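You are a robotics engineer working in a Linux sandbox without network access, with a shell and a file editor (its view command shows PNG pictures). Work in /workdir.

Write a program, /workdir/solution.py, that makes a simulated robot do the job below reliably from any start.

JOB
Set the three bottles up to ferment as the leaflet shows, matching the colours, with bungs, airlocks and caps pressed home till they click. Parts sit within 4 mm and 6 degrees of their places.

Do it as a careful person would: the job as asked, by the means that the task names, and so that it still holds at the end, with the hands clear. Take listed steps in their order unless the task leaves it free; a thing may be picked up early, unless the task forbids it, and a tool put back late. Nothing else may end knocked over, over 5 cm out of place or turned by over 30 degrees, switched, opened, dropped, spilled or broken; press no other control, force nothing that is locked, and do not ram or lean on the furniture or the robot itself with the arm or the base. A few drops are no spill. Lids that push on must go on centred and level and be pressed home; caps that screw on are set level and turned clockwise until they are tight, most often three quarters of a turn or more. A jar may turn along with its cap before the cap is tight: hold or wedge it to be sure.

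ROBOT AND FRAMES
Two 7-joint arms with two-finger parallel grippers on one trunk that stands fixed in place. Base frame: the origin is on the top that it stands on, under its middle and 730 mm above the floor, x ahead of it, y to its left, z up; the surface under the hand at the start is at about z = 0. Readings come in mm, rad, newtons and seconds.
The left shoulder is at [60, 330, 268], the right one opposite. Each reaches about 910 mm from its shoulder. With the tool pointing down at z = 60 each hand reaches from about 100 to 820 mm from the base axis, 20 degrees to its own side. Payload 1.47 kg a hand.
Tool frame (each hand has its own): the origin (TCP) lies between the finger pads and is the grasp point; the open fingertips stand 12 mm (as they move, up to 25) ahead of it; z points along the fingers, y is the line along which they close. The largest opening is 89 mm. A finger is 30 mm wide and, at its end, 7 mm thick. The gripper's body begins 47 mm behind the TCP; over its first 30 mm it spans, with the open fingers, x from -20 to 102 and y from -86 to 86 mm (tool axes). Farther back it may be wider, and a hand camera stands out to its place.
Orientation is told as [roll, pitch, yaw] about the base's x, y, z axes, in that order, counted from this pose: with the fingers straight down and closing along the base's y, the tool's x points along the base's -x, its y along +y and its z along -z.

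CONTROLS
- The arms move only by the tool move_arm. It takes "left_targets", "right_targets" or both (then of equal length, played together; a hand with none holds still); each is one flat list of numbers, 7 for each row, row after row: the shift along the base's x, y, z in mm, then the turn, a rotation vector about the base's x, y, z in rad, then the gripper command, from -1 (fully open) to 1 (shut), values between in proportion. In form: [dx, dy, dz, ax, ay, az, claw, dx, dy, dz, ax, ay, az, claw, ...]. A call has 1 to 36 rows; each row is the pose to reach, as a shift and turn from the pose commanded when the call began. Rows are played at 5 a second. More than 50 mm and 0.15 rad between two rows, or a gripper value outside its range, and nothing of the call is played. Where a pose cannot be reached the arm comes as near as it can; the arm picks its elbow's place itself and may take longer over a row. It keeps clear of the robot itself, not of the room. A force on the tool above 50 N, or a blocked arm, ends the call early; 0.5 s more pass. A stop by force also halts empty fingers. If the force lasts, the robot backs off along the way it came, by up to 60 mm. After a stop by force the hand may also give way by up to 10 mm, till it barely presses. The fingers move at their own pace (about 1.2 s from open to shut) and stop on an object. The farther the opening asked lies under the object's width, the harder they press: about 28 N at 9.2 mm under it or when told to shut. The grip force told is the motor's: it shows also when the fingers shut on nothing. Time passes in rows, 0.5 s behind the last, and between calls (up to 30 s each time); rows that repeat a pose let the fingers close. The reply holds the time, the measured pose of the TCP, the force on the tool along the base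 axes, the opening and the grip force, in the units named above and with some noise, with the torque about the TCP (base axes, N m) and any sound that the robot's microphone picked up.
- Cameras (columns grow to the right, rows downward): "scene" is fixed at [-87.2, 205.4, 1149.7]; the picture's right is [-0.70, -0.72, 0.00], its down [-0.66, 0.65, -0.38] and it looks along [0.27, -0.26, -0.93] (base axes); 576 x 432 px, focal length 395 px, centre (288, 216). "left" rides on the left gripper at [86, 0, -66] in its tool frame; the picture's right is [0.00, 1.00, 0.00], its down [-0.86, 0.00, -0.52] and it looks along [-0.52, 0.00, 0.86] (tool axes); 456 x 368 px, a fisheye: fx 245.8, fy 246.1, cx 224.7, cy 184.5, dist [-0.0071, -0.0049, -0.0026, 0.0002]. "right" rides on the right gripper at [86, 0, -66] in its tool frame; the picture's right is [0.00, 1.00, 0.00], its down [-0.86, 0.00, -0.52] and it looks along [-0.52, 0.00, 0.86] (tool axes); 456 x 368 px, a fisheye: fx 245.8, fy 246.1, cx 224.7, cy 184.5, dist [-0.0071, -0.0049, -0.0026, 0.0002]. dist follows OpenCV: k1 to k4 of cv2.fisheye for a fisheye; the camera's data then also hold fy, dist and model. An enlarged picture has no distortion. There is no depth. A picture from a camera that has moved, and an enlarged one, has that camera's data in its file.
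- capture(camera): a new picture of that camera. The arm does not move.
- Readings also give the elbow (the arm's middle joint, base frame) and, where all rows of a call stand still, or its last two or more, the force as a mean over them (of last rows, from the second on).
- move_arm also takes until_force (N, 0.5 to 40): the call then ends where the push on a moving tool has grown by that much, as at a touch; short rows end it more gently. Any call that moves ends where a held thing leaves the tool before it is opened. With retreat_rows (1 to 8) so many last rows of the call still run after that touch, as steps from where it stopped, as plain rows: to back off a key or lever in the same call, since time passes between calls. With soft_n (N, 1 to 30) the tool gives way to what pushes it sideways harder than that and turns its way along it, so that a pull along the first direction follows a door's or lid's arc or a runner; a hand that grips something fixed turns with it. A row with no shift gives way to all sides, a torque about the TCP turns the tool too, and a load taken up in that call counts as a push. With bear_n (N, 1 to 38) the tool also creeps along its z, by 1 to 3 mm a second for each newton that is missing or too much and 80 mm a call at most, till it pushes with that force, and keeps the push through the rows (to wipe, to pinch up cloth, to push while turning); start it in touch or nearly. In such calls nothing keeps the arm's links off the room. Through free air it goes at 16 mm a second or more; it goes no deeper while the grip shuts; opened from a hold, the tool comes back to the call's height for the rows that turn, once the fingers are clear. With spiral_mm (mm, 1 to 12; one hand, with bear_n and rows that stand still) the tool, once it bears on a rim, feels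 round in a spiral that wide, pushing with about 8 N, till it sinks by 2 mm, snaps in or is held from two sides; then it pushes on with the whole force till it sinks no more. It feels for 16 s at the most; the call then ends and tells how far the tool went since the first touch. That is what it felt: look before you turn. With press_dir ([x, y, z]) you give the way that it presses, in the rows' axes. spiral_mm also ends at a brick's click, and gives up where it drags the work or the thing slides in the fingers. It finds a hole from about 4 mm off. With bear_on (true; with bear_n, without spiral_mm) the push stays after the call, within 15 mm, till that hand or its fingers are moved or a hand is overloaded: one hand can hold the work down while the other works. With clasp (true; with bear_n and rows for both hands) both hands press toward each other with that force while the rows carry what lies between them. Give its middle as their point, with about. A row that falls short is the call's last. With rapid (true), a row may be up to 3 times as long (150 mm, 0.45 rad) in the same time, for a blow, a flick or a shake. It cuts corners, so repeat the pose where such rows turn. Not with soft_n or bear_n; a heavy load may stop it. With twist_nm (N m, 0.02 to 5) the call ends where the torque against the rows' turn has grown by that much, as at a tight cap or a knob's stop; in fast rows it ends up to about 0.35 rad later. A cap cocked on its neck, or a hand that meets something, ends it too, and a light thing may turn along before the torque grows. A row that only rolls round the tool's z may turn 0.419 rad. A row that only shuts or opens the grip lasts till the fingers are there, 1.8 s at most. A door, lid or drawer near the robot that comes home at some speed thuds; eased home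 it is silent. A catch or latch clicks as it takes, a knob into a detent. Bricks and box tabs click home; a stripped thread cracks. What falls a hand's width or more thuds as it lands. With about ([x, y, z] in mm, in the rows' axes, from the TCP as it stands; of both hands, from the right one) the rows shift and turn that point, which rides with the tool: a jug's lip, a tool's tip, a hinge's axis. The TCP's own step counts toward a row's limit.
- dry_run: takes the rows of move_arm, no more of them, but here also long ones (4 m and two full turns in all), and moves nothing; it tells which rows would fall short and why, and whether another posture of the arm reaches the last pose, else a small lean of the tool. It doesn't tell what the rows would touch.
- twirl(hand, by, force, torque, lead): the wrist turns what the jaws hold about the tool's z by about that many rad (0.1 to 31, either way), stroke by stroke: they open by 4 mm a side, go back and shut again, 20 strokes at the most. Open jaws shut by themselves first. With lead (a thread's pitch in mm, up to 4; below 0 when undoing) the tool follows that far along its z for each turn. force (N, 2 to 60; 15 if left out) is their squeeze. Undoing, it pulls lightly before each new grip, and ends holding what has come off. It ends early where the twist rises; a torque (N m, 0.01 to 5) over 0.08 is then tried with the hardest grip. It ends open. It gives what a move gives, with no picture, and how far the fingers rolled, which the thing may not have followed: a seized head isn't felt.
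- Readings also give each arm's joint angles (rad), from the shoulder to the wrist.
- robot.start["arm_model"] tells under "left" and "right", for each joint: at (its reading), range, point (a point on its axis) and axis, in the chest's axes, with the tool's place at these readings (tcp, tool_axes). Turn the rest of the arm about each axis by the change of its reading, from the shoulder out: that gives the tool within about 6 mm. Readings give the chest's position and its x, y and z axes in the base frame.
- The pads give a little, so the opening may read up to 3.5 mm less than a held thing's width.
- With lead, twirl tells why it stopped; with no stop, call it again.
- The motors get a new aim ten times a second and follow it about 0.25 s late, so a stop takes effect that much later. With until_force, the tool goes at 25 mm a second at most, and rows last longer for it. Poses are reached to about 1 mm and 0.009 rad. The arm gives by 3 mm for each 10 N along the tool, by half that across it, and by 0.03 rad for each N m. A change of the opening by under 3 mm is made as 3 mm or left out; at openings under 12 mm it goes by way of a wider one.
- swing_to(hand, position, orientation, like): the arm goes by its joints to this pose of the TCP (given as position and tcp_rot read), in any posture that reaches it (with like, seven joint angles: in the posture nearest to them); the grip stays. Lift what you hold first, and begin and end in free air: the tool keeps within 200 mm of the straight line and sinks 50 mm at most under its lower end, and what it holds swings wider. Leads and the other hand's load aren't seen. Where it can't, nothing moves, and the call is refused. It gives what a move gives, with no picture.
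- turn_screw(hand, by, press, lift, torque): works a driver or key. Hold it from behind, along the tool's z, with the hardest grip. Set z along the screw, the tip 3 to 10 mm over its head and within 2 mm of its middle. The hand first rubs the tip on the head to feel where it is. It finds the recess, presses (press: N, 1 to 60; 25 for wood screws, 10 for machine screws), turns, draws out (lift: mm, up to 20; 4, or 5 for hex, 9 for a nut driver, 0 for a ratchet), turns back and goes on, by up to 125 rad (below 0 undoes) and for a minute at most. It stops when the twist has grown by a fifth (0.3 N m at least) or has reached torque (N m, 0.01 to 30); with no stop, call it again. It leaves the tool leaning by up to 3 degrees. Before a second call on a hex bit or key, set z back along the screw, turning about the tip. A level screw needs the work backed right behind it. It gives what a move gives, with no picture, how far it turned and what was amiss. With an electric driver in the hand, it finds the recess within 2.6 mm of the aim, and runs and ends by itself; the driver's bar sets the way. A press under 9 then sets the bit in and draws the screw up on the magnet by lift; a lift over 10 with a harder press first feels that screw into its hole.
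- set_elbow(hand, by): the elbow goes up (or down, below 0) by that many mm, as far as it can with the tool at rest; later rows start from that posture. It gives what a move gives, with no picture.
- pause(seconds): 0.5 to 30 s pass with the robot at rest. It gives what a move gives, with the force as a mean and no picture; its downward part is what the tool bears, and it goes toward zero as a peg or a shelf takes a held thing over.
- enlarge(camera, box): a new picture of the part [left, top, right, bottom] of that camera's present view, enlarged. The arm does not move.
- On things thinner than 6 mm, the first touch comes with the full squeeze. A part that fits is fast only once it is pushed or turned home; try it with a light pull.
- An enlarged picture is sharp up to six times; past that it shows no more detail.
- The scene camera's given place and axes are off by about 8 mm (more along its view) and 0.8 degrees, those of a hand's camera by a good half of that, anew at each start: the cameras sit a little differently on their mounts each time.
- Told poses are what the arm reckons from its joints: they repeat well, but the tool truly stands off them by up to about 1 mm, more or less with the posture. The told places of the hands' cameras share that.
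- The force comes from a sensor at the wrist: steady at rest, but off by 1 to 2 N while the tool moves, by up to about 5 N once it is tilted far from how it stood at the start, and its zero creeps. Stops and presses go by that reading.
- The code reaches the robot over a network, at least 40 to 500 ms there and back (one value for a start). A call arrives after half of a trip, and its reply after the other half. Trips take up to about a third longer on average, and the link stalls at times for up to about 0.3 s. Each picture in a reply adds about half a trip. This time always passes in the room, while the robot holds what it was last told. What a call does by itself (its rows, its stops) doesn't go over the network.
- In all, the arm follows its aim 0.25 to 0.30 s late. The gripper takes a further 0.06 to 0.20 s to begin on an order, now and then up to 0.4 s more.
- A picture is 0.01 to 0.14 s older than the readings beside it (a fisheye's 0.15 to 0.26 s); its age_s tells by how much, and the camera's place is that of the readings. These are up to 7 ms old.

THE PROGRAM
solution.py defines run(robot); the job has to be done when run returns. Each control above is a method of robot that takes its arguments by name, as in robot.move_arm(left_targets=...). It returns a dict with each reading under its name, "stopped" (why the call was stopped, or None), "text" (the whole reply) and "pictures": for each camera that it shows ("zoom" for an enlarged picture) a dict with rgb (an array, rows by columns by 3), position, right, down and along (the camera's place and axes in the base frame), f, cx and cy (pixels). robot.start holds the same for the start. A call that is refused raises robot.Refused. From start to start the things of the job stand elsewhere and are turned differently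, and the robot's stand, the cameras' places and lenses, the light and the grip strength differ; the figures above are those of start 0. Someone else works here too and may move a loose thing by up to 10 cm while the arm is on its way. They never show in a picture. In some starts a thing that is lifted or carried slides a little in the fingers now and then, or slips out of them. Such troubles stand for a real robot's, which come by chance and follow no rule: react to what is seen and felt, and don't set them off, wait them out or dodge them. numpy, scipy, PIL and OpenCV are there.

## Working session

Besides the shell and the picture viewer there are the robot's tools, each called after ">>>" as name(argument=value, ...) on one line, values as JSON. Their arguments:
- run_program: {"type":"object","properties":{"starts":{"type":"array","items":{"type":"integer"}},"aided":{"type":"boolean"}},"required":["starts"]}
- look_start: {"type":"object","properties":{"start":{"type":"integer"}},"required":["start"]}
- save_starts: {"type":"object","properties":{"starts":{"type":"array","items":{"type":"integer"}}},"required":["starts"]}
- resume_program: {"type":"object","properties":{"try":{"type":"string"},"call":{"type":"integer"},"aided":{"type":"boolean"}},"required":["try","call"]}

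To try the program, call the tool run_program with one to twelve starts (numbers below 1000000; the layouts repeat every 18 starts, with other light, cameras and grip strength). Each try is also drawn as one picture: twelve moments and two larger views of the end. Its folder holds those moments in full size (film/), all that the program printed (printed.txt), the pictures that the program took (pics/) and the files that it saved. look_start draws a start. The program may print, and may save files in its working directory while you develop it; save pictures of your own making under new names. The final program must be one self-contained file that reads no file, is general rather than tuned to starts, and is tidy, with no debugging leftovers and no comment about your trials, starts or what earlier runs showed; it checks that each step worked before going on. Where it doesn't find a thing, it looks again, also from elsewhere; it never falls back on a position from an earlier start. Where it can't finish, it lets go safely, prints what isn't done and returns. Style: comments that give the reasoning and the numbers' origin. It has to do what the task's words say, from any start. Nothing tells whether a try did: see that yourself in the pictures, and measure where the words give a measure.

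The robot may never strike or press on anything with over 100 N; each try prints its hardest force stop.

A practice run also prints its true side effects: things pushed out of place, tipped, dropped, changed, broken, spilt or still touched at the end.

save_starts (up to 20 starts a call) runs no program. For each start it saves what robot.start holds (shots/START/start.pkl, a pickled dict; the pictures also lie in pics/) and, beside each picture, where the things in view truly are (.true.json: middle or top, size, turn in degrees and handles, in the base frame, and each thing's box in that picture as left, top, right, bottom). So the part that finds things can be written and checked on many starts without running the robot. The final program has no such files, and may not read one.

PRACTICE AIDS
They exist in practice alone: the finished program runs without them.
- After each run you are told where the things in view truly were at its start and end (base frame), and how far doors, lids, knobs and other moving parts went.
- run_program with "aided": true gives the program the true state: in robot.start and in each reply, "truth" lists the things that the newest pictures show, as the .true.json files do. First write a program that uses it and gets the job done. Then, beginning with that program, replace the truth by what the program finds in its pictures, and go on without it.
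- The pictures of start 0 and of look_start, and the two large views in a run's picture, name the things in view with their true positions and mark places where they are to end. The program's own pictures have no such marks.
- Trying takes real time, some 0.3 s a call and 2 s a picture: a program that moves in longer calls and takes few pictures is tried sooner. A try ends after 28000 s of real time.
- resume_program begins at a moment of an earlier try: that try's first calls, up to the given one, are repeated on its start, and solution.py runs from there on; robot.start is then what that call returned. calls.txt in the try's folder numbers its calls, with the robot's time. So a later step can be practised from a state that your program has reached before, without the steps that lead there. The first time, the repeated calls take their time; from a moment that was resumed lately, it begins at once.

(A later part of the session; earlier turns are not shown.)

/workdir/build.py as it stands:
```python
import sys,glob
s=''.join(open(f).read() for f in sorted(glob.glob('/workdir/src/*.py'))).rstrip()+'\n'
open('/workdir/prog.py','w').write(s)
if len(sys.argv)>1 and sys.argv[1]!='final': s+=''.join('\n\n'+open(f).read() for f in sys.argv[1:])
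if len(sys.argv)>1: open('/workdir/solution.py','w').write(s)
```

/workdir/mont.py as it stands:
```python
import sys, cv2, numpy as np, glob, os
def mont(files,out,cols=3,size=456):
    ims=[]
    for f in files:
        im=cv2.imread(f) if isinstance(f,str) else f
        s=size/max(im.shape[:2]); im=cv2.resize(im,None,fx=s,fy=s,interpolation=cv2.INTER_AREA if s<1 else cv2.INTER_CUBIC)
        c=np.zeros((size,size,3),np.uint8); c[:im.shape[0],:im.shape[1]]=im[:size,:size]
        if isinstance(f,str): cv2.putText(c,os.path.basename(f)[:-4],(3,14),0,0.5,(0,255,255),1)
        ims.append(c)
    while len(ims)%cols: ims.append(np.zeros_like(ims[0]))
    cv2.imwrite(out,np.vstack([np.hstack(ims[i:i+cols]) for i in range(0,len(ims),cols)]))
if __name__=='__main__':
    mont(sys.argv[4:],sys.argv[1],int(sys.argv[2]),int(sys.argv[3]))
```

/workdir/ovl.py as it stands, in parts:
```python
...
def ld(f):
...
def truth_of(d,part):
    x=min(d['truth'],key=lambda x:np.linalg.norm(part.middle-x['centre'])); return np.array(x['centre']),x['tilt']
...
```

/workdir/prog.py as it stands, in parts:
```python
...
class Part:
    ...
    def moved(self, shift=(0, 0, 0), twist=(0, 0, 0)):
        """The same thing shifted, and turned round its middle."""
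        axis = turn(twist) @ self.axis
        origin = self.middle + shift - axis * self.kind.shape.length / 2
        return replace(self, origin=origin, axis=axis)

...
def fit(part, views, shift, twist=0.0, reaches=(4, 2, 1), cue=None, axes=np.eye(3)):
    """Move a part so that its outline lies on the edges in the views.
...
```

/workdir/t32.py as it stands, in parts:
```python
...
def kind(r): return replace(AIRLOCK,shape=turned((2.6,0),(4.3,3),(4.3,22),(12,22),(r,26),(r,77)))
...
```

```bash
cd /workdir; cat src/i_job.py
```

```text
# ---------------------------------------------------------------------------- the job

SQUEEZE = 9.5  # an opening this far under a part's width gives the full grip
# Where to try once a part has come down on the rim, in tolerances of the seat: along the
# camera's line of sight first, where a picture tells least, then across it.
OFFSETS = [(0, 0), (0, 0), (-1, 0), (1, 0), (0, 1), (0, -1), (-2, 0), (2, 0), (-3, 0), (3, 0)]
PATIENCE = 10  # mishaps in a row, with no part put in its place between them
MOST_STEPS = 150  # the job itself has 16 moves and 9 presses
PLACES = [f"to the {ring.name}" for ring in RINGS] + ["to the socket"]


class Job(Surveyor):
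    def __init__(self, robot):
        super().__init__(robot)
        self.current = None  # the move that is under way
        self.doubted = None  # the stack at which a step has begun and not ended well

    def approach(self, arm, stance):
        self.take_turn(arm, stance.posture)
        arm.way_out = arm.position[2]

    def rise(self, arm):
        """Leave a place straight upward."""
        height, arm.way_out = arm.way_out, None
        if height is not None:
            arm.move(arm.position + UP * max(height - arm.position[2], 0), step=25, hold=2)

    def holds(self, move):
        """Whether the pads are on something as wide as the part; they give by up to 3.5."""
        arm = move.arm
        return -5 < arm.opening - move.pick.hold.width < 3 and arm.reading("grasp_force") > 8

    def check_grip(self, move):
        if not self.holds(move):
            raise Mishap(f"the {move.part.kind.name} is not in the fingers")

    def fetch(self, move):
        """Look at a part from above and from near, grip it, and lift it.

        Tells whether it could: seen from near, the part may be the other way round, or
        leave the fingers no room.
        """
        arm, part, stance, hold = move.arm, move.part, move.pick, move.pick.hold
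        bench = self.scene.bench
        arm.set_opening(hold.width + 2 * GAP)
        self.approach(arm, stance)
        views = [self.review(arm)]
        position, axes = stance.pose_at(part)
        hover = UP * min(part.heights[1] + 38 - position[2], stance.rise)
        arm.move(position + hover, axes, hold=2)
        views.append(self.enlarge(arm, corners_round([part, flipped(part)], 10)))
        views = [self.screened(view, part) for view in views]
        seen, _ = recognise([part], views[1:], bench)
        if not confirm(seen, views[1:], bench, (4, 2, 1)):  # it has been moved since
            self.miss(part)
        if seen.kind in HOLLOW and looks_hollow(seen, views[1]):
            seen = flipped(seen)
        if seen.axis @ part.axis < 0.9 or length(seen.middle - part.middle) > 7:
            print(f"the {part.kind.name} lies otherwise than it seemed")
            self.rise(arm)
            part.take_pose(seen)
            self.tell_ends(part)
            return False
        part.take_pose(measure(seen, views, bench)[0])
        position, axes = stance.pose_at(part)
        if hand_room(position[None], axes[None], hold.width, self.obstacles(arm, part)).min() < -1:
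            self.rise(arm)
            return False
        if length((position - arm.position)[:2]) > 1.5:
            arm.move(position + hover, axes)
        if arm.move(position, axes, until_force=6):
            if arm.position[2] > position[2] + 2.5:
                raise Mishap(f"the fingers met something beside the {part.kind.name}")
            arm.move(arm.position + UP * 2)
        arm.set_opening(max(hold.width - SQUEEZE, 0))
        self.check_grip(move)
        off = part.into(*arm.measured()).at(hold.contact) - hold.part.at(hold.contact)
        arm.load = hold.part.moved(off * [1, 0, 1])  # the pads have centred it between them
        self.scene.loose.remove(part)
        self.rise(arm)
        self.check_grip(move)
        self.measure_load(arm, self.enlarge(arm, corners_round([arm.carried()], 10)))
        return True

    def measure_load(self, arm, view):
        """See how the load sits: it can slide and turn between the pads, but not across them.

        The camera tells its distance poorly, so it counts as having slid only if that fits
        clearly better. Against the room, a clear part is not lighter than its background,
        and it shows inner edges, which a wrong pose can fit better by a fifth.
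        """
        view.screen([])
        position, axes = arm.measured()
        load = arm.carried()
        cue, lead = ("glass", 0.22) if load.kind is AIRLOCK else (None, 0.12)
        found, support = fit(load, [view], 0.7, (0.005, 0.01, 0.005), (1.5, 0.8), cue, axes)
        slid, better = fit(load, [view], (3, 0.7, 3), (0.01, 0.08, 0.01), (6, 3, 1.5, 0.8), cue,
                           axes)
        if support < 0.35 and better < 0.45:  # stray edges alone give 0.2 to 0.3
            raise Mishap(f"the {load.kind.name} has shifted in the fingers")
        if better > support + lead:
            arm.load = slid.into(position, axes)
        elif support > 0.45:
            arm.load = found.into(position, axes)

    def bring(self, arm, target, share=1.0, **manner):
        """Move so that the load takes the target's pose, by what the joints measure now."""
        position, axes = arm.measured()
        load = arm.carried()
        twist = np.cross(load.axis, target.axis)
        twist = turn(twist * (length(twist) > 0.012))  # less than that is the joints' play
        shift = target.origin - position - twist @ (load.origin - position)
        return arm.move(arm.position + share * shift, twist @ arm.axes, **manner)

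    def measure_seat(self, move, i, views):
        """Take a picture of the load together with its seat, so that the camera's errors cancel."""
        arm, seat = move.arm, self.scene.seat_of(i)
        self.check_grip(move)
        load, rim = arm.carried(), np.append(seat.origin[:2], SEATS[move.part.kind.family].entry)
        reach = min(seat.kind.shape.radius, 38 if seat.kind in RINGS else 20) + 8
        around = level(np.arange(8) * np.pi / 4) * reach
        view = self.enlarge(arm, np.vstack([rim + around, rim + around - UP * 15,
                                            corners_round([load], 5)]))
        self.measure_load(arm, view)
        views.append(self.screened(view, seat))
        found, support = fit(seat, views[-2:], (2, 2, 0.7), 0, (4, 2, 1))
        if support > 0.3:
            seat.origin = np.append(found.origin[:2], seat.origin[2])
        return support

    def insert(self, move, i):
        """Lower the load into its seat. If it stops on the rim, lift it and try a little aside."""
        arm, kind, views = move.arm, move.part.kind, []
        seat = SEATS[kind.family]
        way = seat.entry - seat.release
        self.approach(arm, move.place)
        if self.measure_seat(move, i, views) < 0.3:
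            raise Mishap(f"the {self.scene.seat_of(i).kind.name} is not where it was")
        for offset in OFFSETS:
            self.bring(arm, self.scene.target(kind, i, seat.entry + 12), step=20, hold=2)
            self.measure_seat(move, i, views)
            aside = turn(UP * heading_and_tilt(arm.axes)[0])[:, :2] @ offset * seat.tolerance
            target = self.scene.target(kind, i, seat.entry + 4).moved(aside)
            for share in (1, 0.6, 0.6, 0.6):  # the arm overshoots by 0.5 where it turns back
                self.bring(arm, target, share, hold=1)
                if length((arm.carried().origin - target.origin)[:2]) < 0.3 * seat.tolerance:
                    break
            self.check_grip(move)
            self.link.sounds.clear()
            bottom = seat.release - (0 if kind is FLOAT else 4)
            for force in (5, 12):  # a touch first; more only for a part that is in and rubs
                arm.move(arm.position - UP * (arm.carried().origin[2] - bottom), step=3,
                         until_force=force)
                depth = seat.entry - arm.carried().origin[2]
                if depth > way - 3.2:
                    return
                if depth < 4:
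                    break
            self.check_grip(move)
            if kind in SLENDER and depth > 0.45 * way:  # it is held askew; let go, it slides in
                return
        raise Mishap(f"the {kind.name} does not go into its place")

    def let_go(self, move):
        move.arm.load = None
        move.arm.set_opening(move.pick.hold.width + 2 * GAP)
        self.rise(move.arm)

    def check_placed(self, arm, part, i):
        """See that the top part of a stack sits in its place, within the job's 4 mm.

        Where one picture leaves a doubt, more are taken from other sides.
        """
        views = []
        for heading in (None, -70, 70, 0):
            if heading is not None:
                self.hover(arm, part.origin, 340, heading)
            views.append(self.enlarge(arm, corners_round([part], 12)))
            views[-1].screen([])
            twist, limit = (0.1, 4) if len(views) > 2 else (0, 2.5)
            found, support = fit(part, views, (2, 2, 3), twist, (8, 4, 1.5))
            if support > 0.3 and length(found.middle - part.middle) < limit:
                return
        self.scene.stacks[i].remove(part)
        if support < 0.5:
            raise Mishap(f"the {part.kind.name} is not in its place")
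        print(f"the {part.kind.name} sits askew, and is taken up anew")
        self.scene.loose.append(Part(part.kind, found.origin, found.axis))

    def set_down(self, move, target):
        """Lower the load till it rests, and let it go."""
        arm = move.arm
        for height, step in ((35, 20), (-4, 4)):
            if self.bring(arm, target.moved(UP * height), step=step, until_force=4):
                break
        rest = arm.carried()
        self.let_go(move)
        self.scene.loose.append(replace(rest, detours=move.part.detours + 1, vetted=True))

    def put_aside(self, move):
        arm = move.arm
        self.approach(arm, move.place)
        self.check_grip(move)
        self.review(arm)
        self.measure_load(arm, self.enlarge(arm, corners_round([arm.carried()], 10)))
        self.set_down(move, move.target)

    def press(self, part, i):
        """Press a push fit home with the fingertips: a grip would slide at 24 N."""
        opening = 14  # the tips then span the hole of a bung and the mouth of an airlock
        top = part.kind.shape.length
        hold = Hold(Part(part.kind, UP * (fingertip(opening) + top), -UP), top, 0, opening, 0)
        others = [other for other in self.scene.parts() if other is not part]
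        options = []
        for arm in self.arms:
            obstacles = self.scene.obstacles(arm, others)
            idle = np.abs(arm.posture - arm.parked).max() < 0.1
            options += [(stance.cost + 2 * idle, arm, stance) for stance in
                        stances(arm, part, [hold], obstacles, part.heights[1] + 45).values()]
        if not options:
            raise Mishap(f"no hand can press the {part.kind.name}")
        _, arm, stance = min(options, key=lambda option: option[0])
        arm.set_opening(opening)
        self.approach(arm, stance)
        position, axes = stance.pose_at(part)
        # They click at 5 to 35 N. The arm gives 1 mm for 1.7 N, so 34 mm is way enough; the
        # stop comes 0.3 s late, so the harder pushes go slower.
        felt = False
        for force, step in ((22, 2), (33, 1.3), (40, 1.2)):
            arm.move(position + UP * 4, axes, step=25)
            self.link.sounds.clear()
            felt |= arm.move(position - UP * 34, step=step, until_force=force)
            part.pressed = self.link.clicked()
            if part.pressed or not felt:
                break
        part.presses += 1
        self.rise(arm)
        if part.pressed:
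            part.origin[2] = SEATS[part.kind.family].home
        elif felt:
            print(f"the {part.kind.name} did not click")
            self.check_placed(arm, part, i)
        else:
            self.scene.stacks[i].remove(part)
            raise Mishap(f"the {part.kind.name} is not in its place")

    def recheck(self, i):
        """Look whether the top part of a stack is still there."""
        for part in self.scene.stacks[i][-1:]:
            arm = min(self.arms, key=lambda arm: length(arm.chain.foot - part.origin))
            self.travel(self.other(arm), self.other(arm).parked)
            self.hover(arm, part.origin, 340, 0)
            self.check_placed(arm, part, i)

    def put_on_stack(self, move, i):
        kind, seat = move.part.kind, SEATS[move.part.kind.family]
        self.link.sounds.clear()
        try:
            self.insert(move, i)
        except Mishap:
            if self.holds(move) or move.arm.way_out is None:
                raise
            print(f"the {kind.name} slipped out of the fingers")  # perhaps into its place
        part = self.scene.target(kind, i, seat.release if seat.clicks else seat.home)
        part.pressed = self.link.clicked()
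        self.scene.stacks[i].append(part)
        self.let_go(move)
        self.check_placed(move.arm, part, i)

    def step(self):
        """Press one part, or make one move. Tells whether there was anything left to do."""
        self.current = None
        if self.doubted is not None:
            self.recheck(self.doubted)
            self.doubted = None
        for i, stack in enumerate(self.scene.stacks):
            if stack and stack[-1] in self.scene.unpressed() and stack[-1].presses < 3:
                self.doubted = i
                self.press(stack[-1], i)
                self.doubted = None
                return True
        if not self.scene.undone():
            return False
        move, i = self.scene.next_move()
        print(f"taking the {move.part.kind.name} " + ("aside" if i is None else PLACES[i]))
        self.current = move
        if not self.fetch(move):
            self.scene.failed.append((move, 3))
        elif i is None:
            self.put_aside(move)
        else:
            self.doubted = i
            self.put_on_stack(move, i)
            self.doubted = None
        return True

    def recover(self):
        """Get the hands free and out from between the things."""
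        for arm in self.arms:
            holds = arm.load is not None and self.holds(self.current)
            if not holds:
                arm.load = None
                if arm.reading("grasp_force") > 8:
                    arm.set_opening(min(arm.opening + 2 * GAP, FULL_OPENING))
            self.rise(arm)
            if holds:
                self.approach(arm, self.current.pick)
                self.set_down(self.current, self.current.part)
            arm.set_opening(FULL_OPENING)

    def left_to_do(self):
        if self.scene is None:
            return ["everything, as the top could not be surveyed"]
        unplaced = sum(self.scene.undone(), [])
        return ([f"pressing the {part.kind.name} till it clicks" for part in self.scene.unpressed()]
                + [f"taking the {kind.name} {PLACES[i]}" for kind, i in unplaced])

    def work(self):
        """Go on step by step; after a mishap, look at the top again, each time from elsewhere."""
        upset, stale, mishaps, least = False, True, 0, np.inf
        for _ in range(MOST_STEPS):
            try:
                if upset:
                    self.recover()
                    upset = False
                if stale:
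                    self.survey((mishaps + 1) % 3 - 1)
                    stale = False
                elif not self.step():
                    return
            except Mishap as mishap:
                print(mishap)
                blocked = isinstance(mishap, Blocked)
                if self.current and not (upset or stale):  # a slip says little against a move
                    self.scene.failed.append((self.current, 9 if blocked else 3))
                upset, mishaps = True, mishaps + 1
                stale |= not blocked or mishaps % 3 == 0
            if self.scene and len(sum(self.scene.undone(), [])) < least:
                mishaps, least = 0, len(sum(self.scene.undone(), []))
            if mishaps >= PATIENCE:
                return

    def finish(self):
        """Put down whatever is held, and take the hands away."""
        with suppress(Mishap):
            self.recover()
        for arm in self.arms:
            with suppress(Mishap):
                if arm.load:  # it could not be put back: lower it till it rests on something
                    arm.way_out = arm.position[2]
                    arm.move(arm.position - UP * (arm.carried().heights[0] + 5), until_force=4)
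                    self.let_go(self.current)
                self.travel(arm, arm.parked)


def run(robot):
    job = Job(robot)
    job.work()
    job.finish()
    left = job.left_to_do()
    print("not done: " + "; ".join(left) if left else "done")
```

```bash
cd /workdir; nproc; free -g | head -2; cat t2.py; python3 build.py; export OMP_NUM_THREADS=1; timeout 560 python3 t2.py 0 1 2>&1 | cut -c1-220 | tail -50
```

```text
2
               total        used        free      shared  buff/cache   available
Mem:               3           0           3           0           0           3
from dl import *
import prog, sv, gc
NAME=sv.NAME; RECOGNISE=prog.recognise
def first(i):
    j=load(RUNS[i])
    for v in j.views:
        if v.robot_balls is None: print('no balls')
        v.screen([])
    R0=find_rings(Plans(j.views))
    for a in j.arms:
        a.mount=np.zeros(6); a.mount,_=fit_mount(j.close[a.name]+a.survey,min(R0,key=lambda r:np.linalg.norm(r.origin-a.chain.foot)))
    for v in j.views: v.remount(v.arm.mount); v.screen([])
    P=Plans(j.views); rings=[fit(r,nearest_views(j.views,r,8),(5,5,0))[0] for r in find_rings(P)]
    B=Bench(rings,[a.chain.foot for a in j.arms]); sc=B.find_leaflet(P),B.find_rack(P); j.scene=Scene(j.arms,B)
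    return j
def check(j,label):
    rep=[]; t=time.time()
    def rr(*a):
        p,s=RECOGNISE(*a); rep.append((p.kind,0,s,p)); return p,s
    prog.recognise=rr
    j.take_stock(j.views); out=[]; j.rep=rep
    for kind,score,trust,p in rep:
        T=[x for x in j.truth if x['name']==NAME.get(p.kind.name,p.kind.name)] or [dict(centre=[0,0,999],tilt=0)]; x=min(T,key=lambda x:np.linalg.norm(p.middle-x['centre'])); e=p.middle-x['centre']
        tl=np.degrees(angle_between(p.axis,UP)); good=np.linalg.norm(e)<4.5 and abs(tl-x['tilt'])<6; taken=any(p is q for q in j.scene.loose)
        if good and taken: out.append(f"{kind.name[:3]} {score:.2f}/{trust:.2f}") if trust<0.6 else 0
        elif taken: out.append(f"[WRONG {kind.name} {score:.2f}/{trust:.2f} {e.round()} at {p.middle.round()} tilt {tl:.0f}/{x['tilt']}]")
        elif good and not any(overlap(p,q) for q in j.scene.loose): out.append(f"[LOST {kind.name} {score:.2f}/{trust:.2f}]")
        elif trust>0.2 and not any(overlap(p,q) for q in j.scene.parts()): out.append(f"(ghost {kind.name[:3]} {score:.2f}/{trust:.2f})")
    for x in j.truth:
        if x['name'] in [NAME.get(k.name,k.name) for k,_ in sum(j.scene.undone(),[])] and x['centre'][2]<100 and not any(np.linalg.norm(p.middle-x['centre'])<12 for p in j.scene.parts()): out.append(f"[MISSING {x['name']} {x['centre']} {x['tilt']}]")
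    print(label,f"{len(j.scene.loose)}/{len(sum(j.scene.undone(),[]))}",'%.0fs'%(time.time()-t),*out,flush=True)
if __name__=='__main__':
  for a in sys.argv[1:]:
    j=sv.resurvey(a.split(':')[0],int(a.split(':')[1])) if ':' in a else first(int(a))
    check(j,a); del j; gc.collect()
0 16/16 25s
1 16/16 26s
```

```bash
cd /workdir; grep -n -E "^\[(23[5-9]|24[0-9]|25[0-2]|31[0-9])\]" runs/028_start336/log.txt | cut -c1-260; ls runs/028_start336/ov | grep -E "^(24|31)"
```

```text
259:[235] R move [ 0.   0.  57.6] rot 0.0 uf=None t=302.2 at [392.   98.3 267.7] w=14.0 g=0.2 F=[-0.3, 0.4, -0.3]  
260:[235] == press 15s None
261:[235] == next_move 0s right yellow bung [306.2 184.   15.6] -> 1 [389.6 199.9 170. ] cost 4.6 head/tilt [array([-180.,  -15.]), array([165., -15.])] contact 22 hc 0.0
262:[236] R move [0. 0. 0.] rot 0.0 uf=None t=304.0 at [391.9  98.3 267.5] w=42.8 g=0.0 F=[-0.4, 0.2, -0.3]  
263:[237] R swing to [298.  176.8 330. ] t=306.9 at [297.4 176.6 330.3] w=42.8 g=0.1 F=[-0.2, 0.4, -0.5]  
264:[238] R swing to [301.3 183.9 125.1] t=308.3 at [301.2 183.6 125.1] w=42.8 g=0.1 F=[-0.6, 0.5, -0.5]  
265:[239] R move [0. 0. 0.] rot 0.0 uf=None t=309.2 at [301.2 183.6 125. ] w=42.8 g=0.0 F=[-0.4, 0.6, -0.4]  
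266:[240]   FIT review yellow bung sup 1.00 d=[-0.3  0.  -0. ] dang=0.0 o=[305.9 184.    0.6] tilt=0.0 | vs yellow bung [-1.1  1.   0.6] tilt 0
267:[241] R move [ -0.2   0.1 -56.5] rot 0.0 uf=None t=310.9 at [300.9 184.2  68.2] w=42.8 g=0.1 F=[-0.4, 0.5, -0.4]  
268:[242]   FIT fetch yellow bung sup 1.00 d=[ 0.2 -0.2  0.1] dang=0.0 o=[306.1 183.8   0.6] tilt=0.0 | vs yellow bung [-0.9  0.8  0.6] tilt 0
269:[242]   FIT fetch yellow bung sup 1.00 d=[-0.  0.  0.] dang=0.0 o=[306.  183.8   0.7] tilt=0.0 | vs yellow bung [-1.   0.8  0.7] tilt 0
270:[242]   FIT fetch yellow bung sup 1.00 d=[-0.2  0.1  0.1] dang=0.0 o=[305.8 183.9   0.7] tilt=0.0 | vs yellow bung [-1.2  0.9  0.7] tilt 0
271:[243] R move [ -0.   -0.1 -28.1] rot 0.0 uf=6 t=312.9 at [301.2 183.7  40. ] w=42.8 g=0.1 F=[-0.4, 0.8, -0.2]  
272:[244] R move [0. 0. 0.] rot 0.0 uf=None t=314.9 at [301.1 183.7  40.2] w=30.8 g=15.6 F=[-0.2, 0.7, 0.2]  
273:[245] R move [ 0.   0.  84.6] rot 0.0 uf=None t=316.8 at [301.3 183.8 124.9] w=30.8 g=16.1 F=[-0.2, 0.5, -0.6]  
274:[246]   FIT measure_load yellow bung sup 0.28 d=[ 0.  -0.2 -0. ] dang=0.0 o=[306.  183.6  85.4] tilt=0.1 | vs yellow bung [-0.9 -0.4  0.4] tilt 0
275:[246]   FIT measure_load yellow bung sup 0.37 d=[ 1.3 -0.1 -1.3] dang=0.9 o=[307.1 183.7  84.1] tilt=1.0 | vs yellow bung [ 0.3 -0.3 -0.9] tilt 0
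276:[246] MISHAP in fetch the yellow bung has shifted in the fingers
277:[247] L move [0. 0. 0.] rot 0.0 uf=None t=318.8 at [250.  658.9 450.2] w=88.4 g=0.1 F=[0.0, -0.2, -0.6]  
278:[248] R move [ -0.2   0.1 -49.7] rot 0.0 uf=4 t=321.4 at [301.  183.9  75.5] w=30.8 g=15.6 F=[-0.4, 0.7, -0.7]  
279:[249] R move [  0.1   0.1 -39.3] rot 0.0 uf=4 t=324.1 at [301.  183.9  40.5] w=30.8 g=16.3 F=[-0.2, 0.3, 0.0] STOP stopped in row 10 (right hand): the force on the tool changed by as much as was asked; the commanded pose now  
280:[250] R move [0. 0. 0.] rot 0.0 uf=None t=325.4 at [301.  183.9  40.4] w=43.2 g=0.1 F=[0.0, 0.3, -0.5]  
281:[251] R move [ 0.   0.  84.6] rot 0.0 uf=None t=327.2 at [300.8 184.2 125.6] w=43.2 g=0.0 F=[0.0, 0.5, -0.3]  
282:[251] == set_down 10s None
283:[252] R move [0. 0. 0.] rot 0.0 uf=None t=328.6 at [300.9 184.2 125.5] w=88.8 g=0.0 F=[-0.2, 0.4, -0.2]  
284:[252] == recover 14s None
330:[310] L move [0. 0. 0.] rot 0.0 uf=None t=418.8 at [301.6 184.2 125.6] w=42.4 g=0.1 F=[0.0, -0.3, 0.1]  
331:[311]   FIT review yellow bung sup 0.99 d=[ 0.4 -1.4  0. ] dang=0.0 o=[306.5 184.1  -0. ] tilt=0.0 | vs yellow bung [ 0.5  0.1 -0. ] tilt 0
332:[311]   FIT review float sup 0.51 d=[-1.6 -1.1 -0. ] dang=0.0 o=[462.9 118.6   0.3] tilt=0.0 | vs airlock float [-2.1 -0.4 -0.2] tilt 0
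333:[311]   FIT review float sup 0.99 d=[ 0.  -0.8 -0.1] dang=0.0 o=[211.4 229.8   0.2] tilt=0.0 | vs airlock float [-0.6 -0.2 -0.3] tilt 0
334:[312] L move [  0.4  -1.4 -57.2] rot 0.0 uf=None t=420.5 at [302.  182.9  67.9] w=42.4 g=0.1 F=[0.1, -0.3, 0.3]  
335:[313]   FIT fetch yellow bung sup 1.00 d=[ 0.5 -0.   0.2] dang=0.0 o=[307.  184.1   0.1] tilt=0.0 | vs yellow bung [1.  0.1 0.1] tilt 0
336:[313]   FIT fetch yellow bung sup 1.00 d=[-0.1 -0.   0.1] dang=0.0 o=[306.8 184.1   0.3] tilt=0.0 | vs yellow bung [0.8 0.1 0.3] tilt 0
337:[313]   FIT fetch yellow bung sup 0.99 d=[-0.5 -0.   0.2] dang=0.0 o=[306.3 184.    0.4] tilt=0.0 | vs yellow bung [0.3 0.  0.4] tilt 0
338:[314] L move [ -0.1  -0.1 -27.7] rot 0.0 uf=6 t=422.5 at [302.  182.6  40.7] w=42.4 g=0.1 F=[-0.2, -0.5, 0.3]  
339:[315] L move [0. 0. 0.] rot 0.0 uf=None t=424.5 at [302.  182.6  40.7] w=30.8 g=15.7 F=[0.1, -0.5, 0.4]  
340:[316] L move [ 0.   0.  84.9] rot 0.0 uf=None t=426.3 at [301.6 182.4 125.4] w=30.8 g=15.9 F=[-0.1, -0.2, 0.0]  
341:[317]   FIT measure_load yellow bung sup 0.15 d=[0.  0.3 0.1] dang=0.0 o=[306.1 183.9  85.2] tilt=0.0 | vs yellow bung [0.1 0.9 0.2] tilt 0
342:[317]   FIT measure_load yellow bung sup 0.37 d=[1.  0.2 1.8] dang=1.0 o=[307.3 183.8  86.9] tilt=1.0 | vs yellow bung [1.1 0.8 1.9] tilt 0
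343:[317] MISHAP in fetch the yellow bung has shifted in the fingers
344:[318] L move [  0.3   0.4 -49.7] rot 0.0 uf=4 t=429.1 at [301.9 183.   75.2] w=30.8 g=15.6 F=[-0.1, -0.4, 0.0]  
345:[319] L move [  0.1  -0.2 -38.5] rot 0.0 uf=4 t=431.9 at [302.  182.5  40.6] w=30.8 g=15.7 F=[-0.1, -0.4, 0.6] STOP stopped in row 10 (left hand): the force on the tool changed by as much as was asked; the commanded pose now l 
242_fetch_bung.jpg
242_fetch_bung.pkl
242_fetch_bung_b.jpg
242_fetch_bung_b.pkl
246_e_load_bung.jpg
246_e_load_bung.pkl
246_e_load_bung_b.jpg
246_e_load_bung_b.pkl
311_review_float.jpg
311_review_float.pkl
313_fetch_bung.jpg
313_fetch_bung.pkl
313_fetch_bung_b.jpg
313_fetch_bung_b.pkl
317_e_load_bung.jpg
317_e_load_bung.pkl
317_e_load_bung_b.jpg
317_e_load_bung_b.pkl
```

```bash
cd /workdir; export OMP_NUM_THREADS=1; (python3 t2.py 2 3 4 5 6 7 8 9 > o1.txt 2>&1 &) ; cd runs/028_start336/ov; python3 ../../../mont.py /workdir/v.png 3 500 246_e_load_bung.jpg 246_e_load_bung_b.jpg 242_fetch_bung.jpg 317_e_load_bung.jpg 317_e_load_bung_b.jpg 313_fetch_bung.jpg; cat /workdir/ovl.py
```

```text
import pickle, glob, sys, os
from prog import *
from mont import mont
np.set_printoptions(suppress=True,precision=2,linewidth=200)
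KINDS={k.name:k for k in BOTTLES+BUNGS+RINGS+[AIRLOCK,FLOAT,CAP,THERMOMETER,SOCKET]}
def ld(f):
    d=pickle.load(open(f,'rb')); vs=[]
    for p,depth,mount,grey in d['views']:
        class A: pass
        A.mount=mount; A.grey=grey
        v=View(p,A); v.depth=depth; vs.append(v)
    d['views']=vs; k=KINDS[d['part'][0]]
    d['part']=Part(k,d['part'][1],d['part'][2]); d['out']=Part(k,*d['out'])
    return d
def truth_of(d,part):
    x=min(d['truth'],key=lambda x:np.linalg.norm(part.middle-x['centre'])); return np.array(x['centre']),x['tilt']
def draw(v,parts,label=''):
    im=v.rgb[...,::-1].copy()
    for p,c in zip(parts,[(0,0,255),(255,0,0),(0,160,0)]):
        A=axes_round(p.axis); P,_=p.kind.shape.outline((v.eye-p.origin)@A,1.5); U=v.project(p.origin+P@A.T)
        for u in U: cv2.circle(im,(int(u[0]+.5),int(u[1]+.5)),0,c,-1)
    cv2.putText(im,label,(3,14),0,0.5,(0,255,255),1)
    return im
```

View /workdir/v.png

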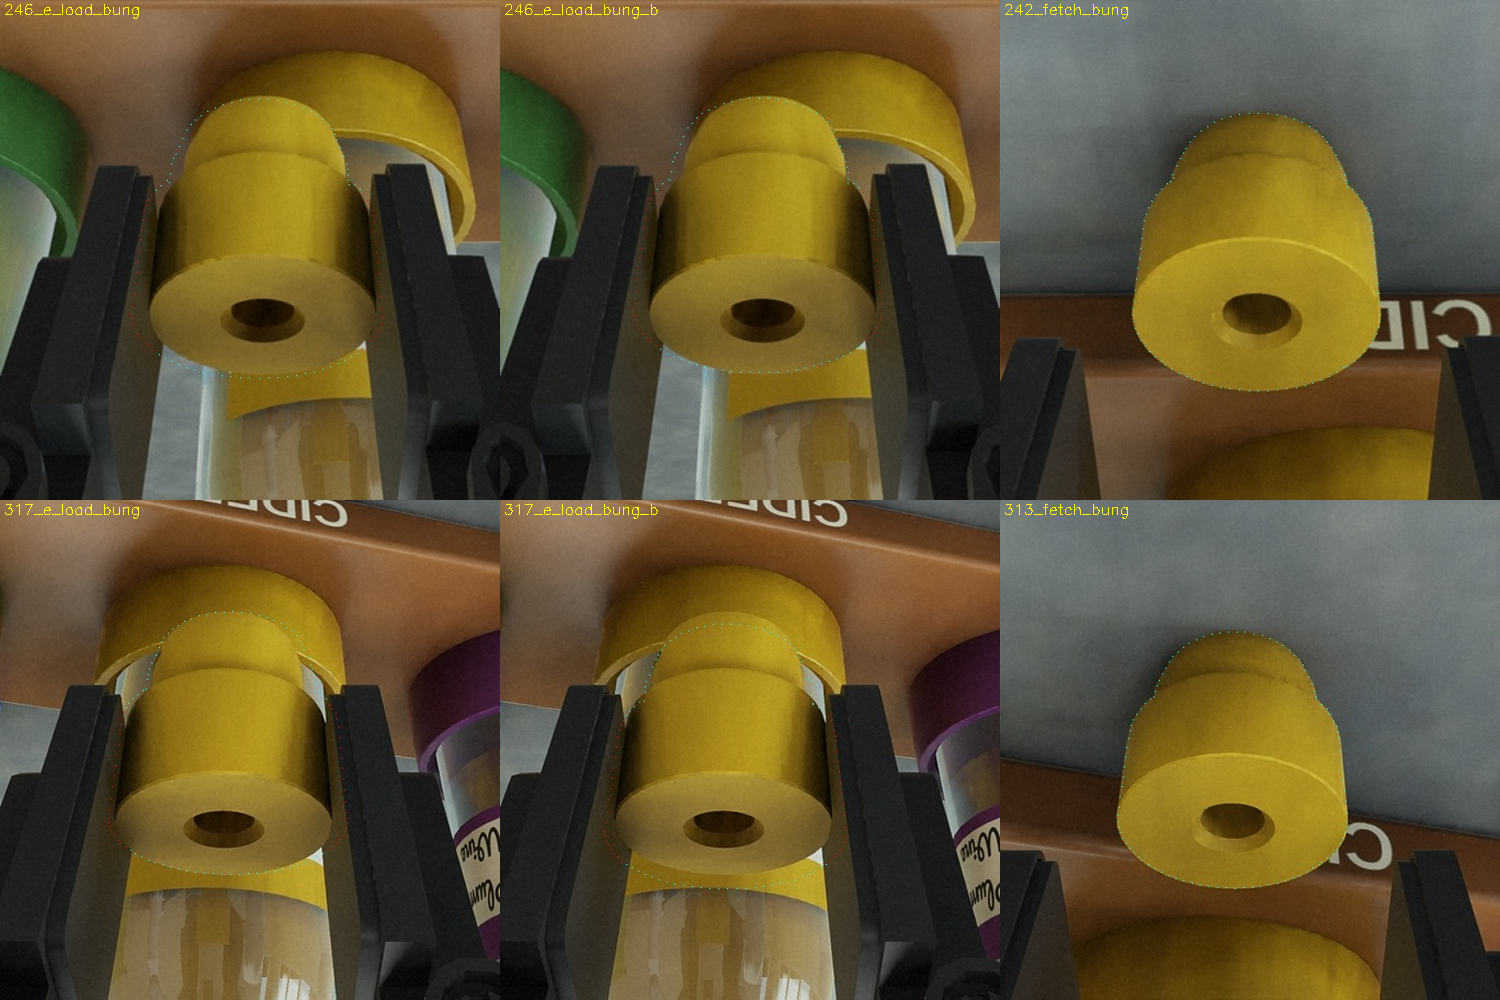

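```bash
cd /workdir; cat o1.txt | cut -c1-220; export OMP_NUM_THREADS=1; cat > t38.py <<'E'
from ovl import *
import re
rows=[]
for f in sorted(glob.glob('runs/02[6-9]_*/ov/*e_load_*.pkl')):
    if f.endswith('_b.pkl') or 'airlock' in f or 'bottle' in f or 'thermo' in f: continue
    d=ld(f); p=d['part']; v=d['views']; a=d['a']; axes=a[-1]
    s1=fit(p,v,0.7,(0.005,0.01,0.005),(1.5,0.8),None,axes)[1]
    s2=fit(p,v,0.7,(0.005,0.01,0.005),(1.5,0.8),'glass',axes)[1]
    s3=fit(p.moved(axes@[5,0,5]),v,0.7,(0.005,0.01,0.005),(1.5,0.8),'glass',axes)[1]
    e=np.linalg.norm(truth_of(d,p)[0]-p.middle) if d['truth'] else -1
    rows.append((s1,s2,s3,e,p.kind.name,f))
rows.sort()
for r in rows[:25]: print('%.2f %.2f off %.2f err %.1f %s %s'%r)
A=np.array([r[:4] for r in rows]); print(len(A),np.percentile(A,[1,10,50,90,99],axis=0))
E
timeout 550 python3 t38.py 2>&1 | cut -c1-200
```

```text
2 16/16 25s cid 0.00/0.44
3 16/16 25s goo 0.00/0.42
4 16/16 27s plu 0.00/0.38
0.15 0.76 off 0.28 err 0.6 yellow bung runs/028_start336/ov/317_e_load_bung.pkl
0.28 0.71 off 0.16 err 1.1 yellow bung runs/028_start336/ov/246_e_load_bung.pkl
0.28 0.41 off 0.07 err 1.5 yellow bung runs/028_start336/ov/381_e_load_bung.pkl
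0.36 0.64 off 0.40 err 0.6 cap runs/026_start333/ov/574_e_load_cap.pkl
0.42 0.43 off 0.22 err 3.5 float runs/027_start334/ov/452_e_load_float.pkl
0.42 0.48 off 0.14 err 2.9 green bung runs/026_start327/ov/192_e_load_bung.pkl
0.46 0.68 off 0.15 err 1.1 green bung runs/028_start331/ov/334_e_load_bung.pkl
0.47 0.56 off 0.11 err 2.1 yellow bung runs/027_start344/ov/244_e_load_bung.pkl
0.53 0.66 off 0.16 err 0.8 green bung runs/027_start346/ov/194_e_load_bung.pkl
0.54 0.60 off 0.35 err 0.7 cap runs/027_start334/ov/581_e_load_cap.pkl
0.61 0.64 off 0.34 err 3.1 purple bung runs/027_start334/ov/223_e_load_bung.pkl
0.63 0.73 off 0.20 err 0.8 green bung runs/028_start331/ov/338_e_load_bung.pkl
0.63 0.71 off 0.26 err 1.5 cap runs/027_start334/ov/542_e_load_cap.pkl
0.67 0.71 off 0.16 err 0.6 green bung runs/029_start338/ov/321_e_load_bung.pkl
0.67 0.69 off 0.12 err 0.5 green bung runs/026_start329/ov/184_e_load_bung.pkl
0.67 0.71 off 0.21 err 0.8 purple bung runs/027_start346/ov/256_e_load_bung.pkl
0.67 0.67 off 0.45 err 2.8 purple bung runs/027_start344/ov/220_e_load_bung.pkl
0.67 0.68 off 0.10 err 0.4 purple bung runs/026_start327/ov/248_e_load_bung.pkl
0.67 0.93 off 0.33 err 1.6 cap runs/027_start334/ov/572_e_load_cap.pkl
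0.67 0.70 off 0.05 err 0.6 purple bung runs/027_start334/ov/217_e_load_bung.pkl
0.67 0.69 off 0.22 err 1.8 yellow bung runs/026_start330/ov/211_e_load_bung.pkl
0.67 0.96 off 0.42 err 1.4 yellow bung runs/028_start337/ov/227_e_load_bung.pkl
0.68 0.71 off 0.13 err 0.4 green bung runs/029_start338/ov/317_e_load_bung.pkl
0.68 0.71 off 0.09 err 1.0 green bung runs/028_start336/ov/215_e_load_bung.pkl
0.68 0.71 off 0.08 err 0.4 purple bung runs/028_start337/ov/190_e_load_bung.pkl
402 [[0.42 0.6  0.03 0.23]
 [0.7  0.73 0.09 0.48]
 [0.87 0.94 0.22 0.97]
 [0.97 0.99 0.42 1.7 ]
 [0.99 1.   0.6  2.88]]
```

```bash
cd /workdir; grep -E "^\[(5[1-5][0-9]|56[0-9])\]" runs/028_start336/log.txt | grep -E "FIT|==|MISHAP" | cut -c1-240; ls runs/028_start336/ov | grep -E "^5[1-6].*jpg"
```

```text
[512]   FIT check_placed airlock sup 0.93 d=[-0.8 -0.4  0.4] dang=0.0 o=[389.2 305.  163.4] tilt=0.0 | vs airlock [-1.8 -0.  -0.1] tilt 0
[512] == check_placed 1s None
[522] == press 23s None
[522] == next_move 15s left airlock [486.7  54.9  15.9] -> None [570. 255.  16.] cost 5.5 head/tilt [array([-51., -15.]), array([-60., -15.])] contact 50 hc 0.5
[526]   FIT review float sup 0.95 d=[ 0.2 -0.3 -0.1] dang=0.0 o=[464.8 119.2   0.1] tilt=0.0 | vs airlock float [-0.2  0.2 -0.4] tilt 0
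[526]   FIT review airlock sup 0.99 d=[ 1.4 -0.8 -0. ] dang=0.7 o=[512.1  24.   16. ] tilt=90.0 | vs airlock [ 0.1  0.1 -0. ] tilt 91
[526]   FIT review airlock sup 0.99 d=[ 1.4 -0.8  0.1] dang=0.7 o=[512.1  24.   16.1] tilt=90.1 | vs airlock [0.1 0.1 0. ] tilt 91
[528]   FIT fetch airlock sup 0.94 d=[-0.2  0.   0.2] dang=0.1 o=[511.8  23.9  16.2] tilt=90.0 | vs airlock [-0.1  0.1  0.2] tilt 91
[528]   FIT fetch airlock sup 0.93 d=[ 0.2 -0.5  1.1] dang=0.7 o=[512.2  23.4  17.5] tilt=90.7 | vs airlock [ 0.3 -0.4  1.1] tilt 91
[528]   FIT fetch airlock sup 0.97 d=[-0.   0.   0.2] dang=0.0 o=[448.  104.5  16.2] tilt=90.0 | vs airlock [-16.1  20.3   0.2] tilt 91
[528]   FIT fetch airlock sup 0.91 d=[ 0.4 -0.5  0.6] dang=0.4 o=[448.4 104.   16.5] tilt=89.6 | vs airlock [-15.7  19.8   0.8] tilt 91
[529] == fetch 18s False
[529] == next_move 4s right airlock [471.9  74.3  16.2] -> 1 [388.4 200.  201.5] cost 11.9 head/tilt [array([128.,  30.]), array([-165.,  -60.])] contact 60 hc 0.0
[536]   FIT review float sup 1.00 d=[-0.9  0.2 -0. ] dang=0.0 o=[463.9 119.5   0.1] tilt=0.0 | vs airlock float [-1.1  0.5 -0.4] tilt 0
[536]   FIT review airlock sup 0.59 d=[-0.2 -0.2 -0.1] dang=0.1 o=[447.7 104.2  15.9] tilt=90.0 | vs airlock [-16.3  20.1  -0.1] tilt 91
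[536]   FIT review airlock sup 0.65 d=[ 0.1 -0.7 -2. ] dang=6.2 o=[448.2 103.6  18.4] tilt=96.2 | vs airlock [-16.   19.6  -1.8] tilt 91
[538]   FIT fetch airlock sup 0.58 d=[-0.4  0.6  0. ] dang=0.0 o=[447.4 104.8  16. ] tilt=90.0 | vs airlock [-16.7  20.6   0. ] tilt 91
[538]   FIT fetch airlock sup 0.60 d=[ 0.5 -0.5  0.4] dang=0.8 o=[448.3 103.7  16.9] tilt=90.8 | vs airlock [-15.8  19.5   0.3] tilt 91
[538]   FIT fetch airlock sup 0.92 d=[ 0.  -0.   0.1] dang=0.0 o=[510.7  24.9  16.1] tilt=90.0 | vs airlock [-1.2  1.1  0.1] tilt 91
[538]   FIT fetch airlock sup 0.99 d=[ 0.1 -0.2  0.9] dang=1.4 o=[510.9  24.8  18. ] tilt=91.4 | vs airlock [-1.1  1.   1.1] tilt 91
[539] == fetch 16s False
[539] == next_move 16s left airlock [486.8  55.1  16.1] -> None [570. 255.  16.] cost 8.4 head/tilt [array([-52., -15.]), array([-60., -15.])] contact 50 hc 0.5
[546]   FIT review float sup 0.97 d=[ 0.8 -0.  -0. ] dang=0.0 o=[464.7 119.4   0.1] tilt=0.0 | vs airlock float [-0.3  0.4 -0.4] tilt 0
[546]   FIT review airlock sup 0.98 d=[ 1.2 -0.9  0. ] dang=0.0 o=[512.   24.1  16. ] tilt=90.0 | vs airlock [0.  0.2 0. ] tilt 91
[546]   FIT review airlock sup 0.97 d=[ 1.2 -0.9 -0. ] dang=0.2 o=[512.   24.   16.3] tilt=90.2 | vs airlock [0.  0.2 0.1] tilt 91
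[548]   FIT fetch airlock sup 0.90 d=[ 0.  -0.4  0.1] dang=0.1 o=[512.   23.7  16.1] tilt=90.0 | vs airlock [ 0.1 -0.2  0.1] tilt 91
[548]   FIT fetch airlock sup 0.92 d=[ 0.3 -0.7  0.6] dang=0.7 o=[512.2  23.3  17.1] tilt=90.7 | vs airlock [ 0.3 -0.5  0.6] tilt 91
[548]   FIT fetch airlock sup 0.94 d=[-0.   0.   0.1] dang=0.0 o=[448.2 104.2  16.1] tilt=90.0 | vs airlock [-15.9  20.1   0.1] tilt 91
[548]   FIT fetch airlock sup 0.91 d=[ 0.2 -0.2  0.3] dang=0.4 o=[448.4 104.   16.1] tilt=89.6 | vs airlock [-15.7  19.8   0.3] tilt 91
[549] == fetch 25s False
[549] == next_move 4s left airlock [472.1  74.1  16.1] -> 1 [388.4 200.  201.5] cost 13.8 head/tilt [array([128.,  30.]), array([ 15., -60.])] contact 60 hc 0.0
[553]   FIT review float sup 1.00 d=[-0.5 -0.3  0. ] dang=0.0 o=[464.2 119.1   0.1] tilt=0.0 | vs airlock float [-0.8  0.1 -0.4] tilt 0
[553]   FIT review airlock sup 0.63 d=[-0.2 -0.5 -0.1] dang=0.1 o=[448.1 103.9  15.9] tilt=90.0 | vs airlock [-16.1  19.6  -0.1] tilt 91
[553]   FIT review airlock sup 0.66 d=[ 0.2 -1.  -2.5] dang=3.7 o=[448.5 103.2  16.1] tilt=93.7 | vs airlock [-15.7  19.   -2.4] tilt 91
[555]   FIT fetch airlock sup 0.58 d=[0.2 0.1 0. ] dang=0.1 o=[448.2 103.9  16. ] tilt=90.0 | vs airlock [-15.9  19.7   0. ] tilt 91
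[555]   FIT fetch airlock sup 0.58 d=[0.  0.3 0.6] dang=0.2 o=[448.1 104.1  16.4] tilt=89.9 | vs airlock [-16.1  19.9   0.5] tilt 91
[555]   FIT fetch airlock sup 0.90 d=[ 0.  -0.   0.1] dang=0.0 o=[511.3  24.   16.1] tilt=90.0 | vs airlock [-0.5  0.2  0.1] tilt 91
[555]   FIT fetch airlock sup 0.99 d=[0.  0.1 1.6] dang=0.1 o=[511.3  24.1  17.8] tilt=90.1 | vs airlock [-0.5  0.3  1.8] tilt 91
[556] == fetch 13s False
[556] == next_move 18s left airlock [487.5  54.3  17.8] -> None [570. 255.  16.] cost 8.2 head/tilt [array([128.,  30.]), array([120.,  30.])] contact 50 hc 0.5
[559]   FIT review float sup 0.96 d=[ 0.4  0.1 -0. ] dang=0.0 o=[464.6 119.2   0.1] tilt=0.0 | vs airlock float [-0.4  0.2 -0.4] tilt 0
[559]   FIT review airlock sup 1.00 d=[-0.1  0.  -0. ] dang=0.1 o=[511.2  24.1  16. ] tilt=90.0 | vs airlock [-0.7  0.3 -0. ] tilt 91
[559]   FIT review airlock sup 1.00 d=[-0.2  0.1 -1.9] dang=0.4 o=[511.2  24.2  16.2] tilt=90.5 | vs airlock [-0.7  0.4 -0.2] tilt 91
[561]   FIT fetch airlock sup 0.94 d=[-0.1 -0.2  0.1] dang=0.1 o=[511.1  23.9  16.1] tilt=90.0 | vs airlock [-0.8  0.2  0.1] tilt 91
[561]   FIT fetch airlock sup 0.99 d=[-0.1 -0.   1.4] dang=0.2 o=[511.   24.   17.5] tilt=90.2 | vs airlock [-0.8  0.3  1.4] tilt 91
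[561]   FIT fetch airlock sup 0.94 d=[-0.   0.   0.1] dang=0.0 o=[511.1  23.9  16.1] tilt=90.0 | vs airlock [-0.8  0.2  0.1] tilt 91
[561]   FIT fetch airlock sup 0.99 d=[-0.   0.1  1.2] dang=0.2 o=[511.   24.   17.5] tilt=90.2 | vs airlock [-0.8  0.3  1.4] tilt 91
[561]   FIT fetch airlock sup 0.96 d=[0.1 0.1 0.1] dang=0.1 o=[511.2  24.1  16.1] tilt=90.0 | vs airlock [-0.7  0.2  0.1] tilt 91
[561]   FIT fetch airlock sup 0.98 d=[-0.   0.2  0.5] dang=0.7 o=[511.1  24.2  17.1] tilt=90.6 | vs airlock [-0.8  0.4  0.7] tilt 91
[565]   FIT measure_load airlock sup 0.96 d=[ 0.3 -0.7  0.6] dang=0.1 o=[511.   23.5 112.3] tilt=90.0 | vs airlock [ 0.2 -0.3  0.4] tilt 91
[565]   FIT measure_load airlock sup 0.96 d=[ 0.3 -0.6  1.1] dang=0.4 o=[511.   23.5 113. ] tilt=90.2 | vs airlock [ 0.2 -0.2  0.8] tilt 91
[565] == fetch 23s True
[568]   FIT review float sup 0.98 d=[ 0.3 -0.1 -0. ] dang=0.0 o=[465.  119.1   0.1] tilt=0.0 | vs airlock float [-0.   0.1 -0.4] tilt 0
[569]   FIT measure_load airlock sup 0.98 d=[-0.   0.1  0.5] dang=0.1 o=[589.7 221.6 149.3] tilt=90.2 | vs airlock [ 0.4 -0.1  1.2] tilt 91
[569]   FIT measure_load airlock sup 0.98 d=[-0.1  0.2  0.7] dang=0.3 o=[589.7 221.7 149.7] tilt=90.5 | vs airlock [0.4 0.  1.4] tilt 91
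512_placed_airlock.jpg
528_fetch_airlock.jpg
528_fetch_airlock_b.jpg
538_fetch_airlock.jpg
538_fetch_airlock_b.jpg
548_fetch_airlock.jpg
548_fetch_airlock_b.jpg
555_fetch_airlock.jpg
555_fetch_airlock_b.jpg
561_fetch_airlock.jpg
561_fetch_airlock_b.jpg
565_e_load_airlock.jpg
565_e_load_airlock_b.jpg
569_e_load_airlock.jpg
569_e_load_airlock_b.jpg
```

```bash
cd /workdir; cat o1.txt | cut -c1-220; cd runs/028_start336/ov; python3 ../../../mont.py /workdir/v.png 3 500 528_fetch_airlock.jpg 528_fetch_airlock_b.jpg 538_fetch_airlock_b.jpg 548_fetch_airlock_b.jpg 555_fetch_airlock_b.jpg 561_fetch_airlock.jpg
```

```text
2 16/16 25s cid 0.00/0.44
3 16/16 25s goo 0.00/0.42
4 16/16 27s plu 0.00/0.38
5 16/16 26s plu 0.00/0.58 goo 0.00/0.57
6 16/16 29s air 0.00/0.55
7 15/16 29s cid 0.00/0.46 [MISSING dust cap [197.0, -361.0, 8.0] 0]
8 16/16 33s plu 0.00/0.43 cid 0.00/0.35
9 16/16 28s plu 0.00/0.48 goo 0.00/0.45
```

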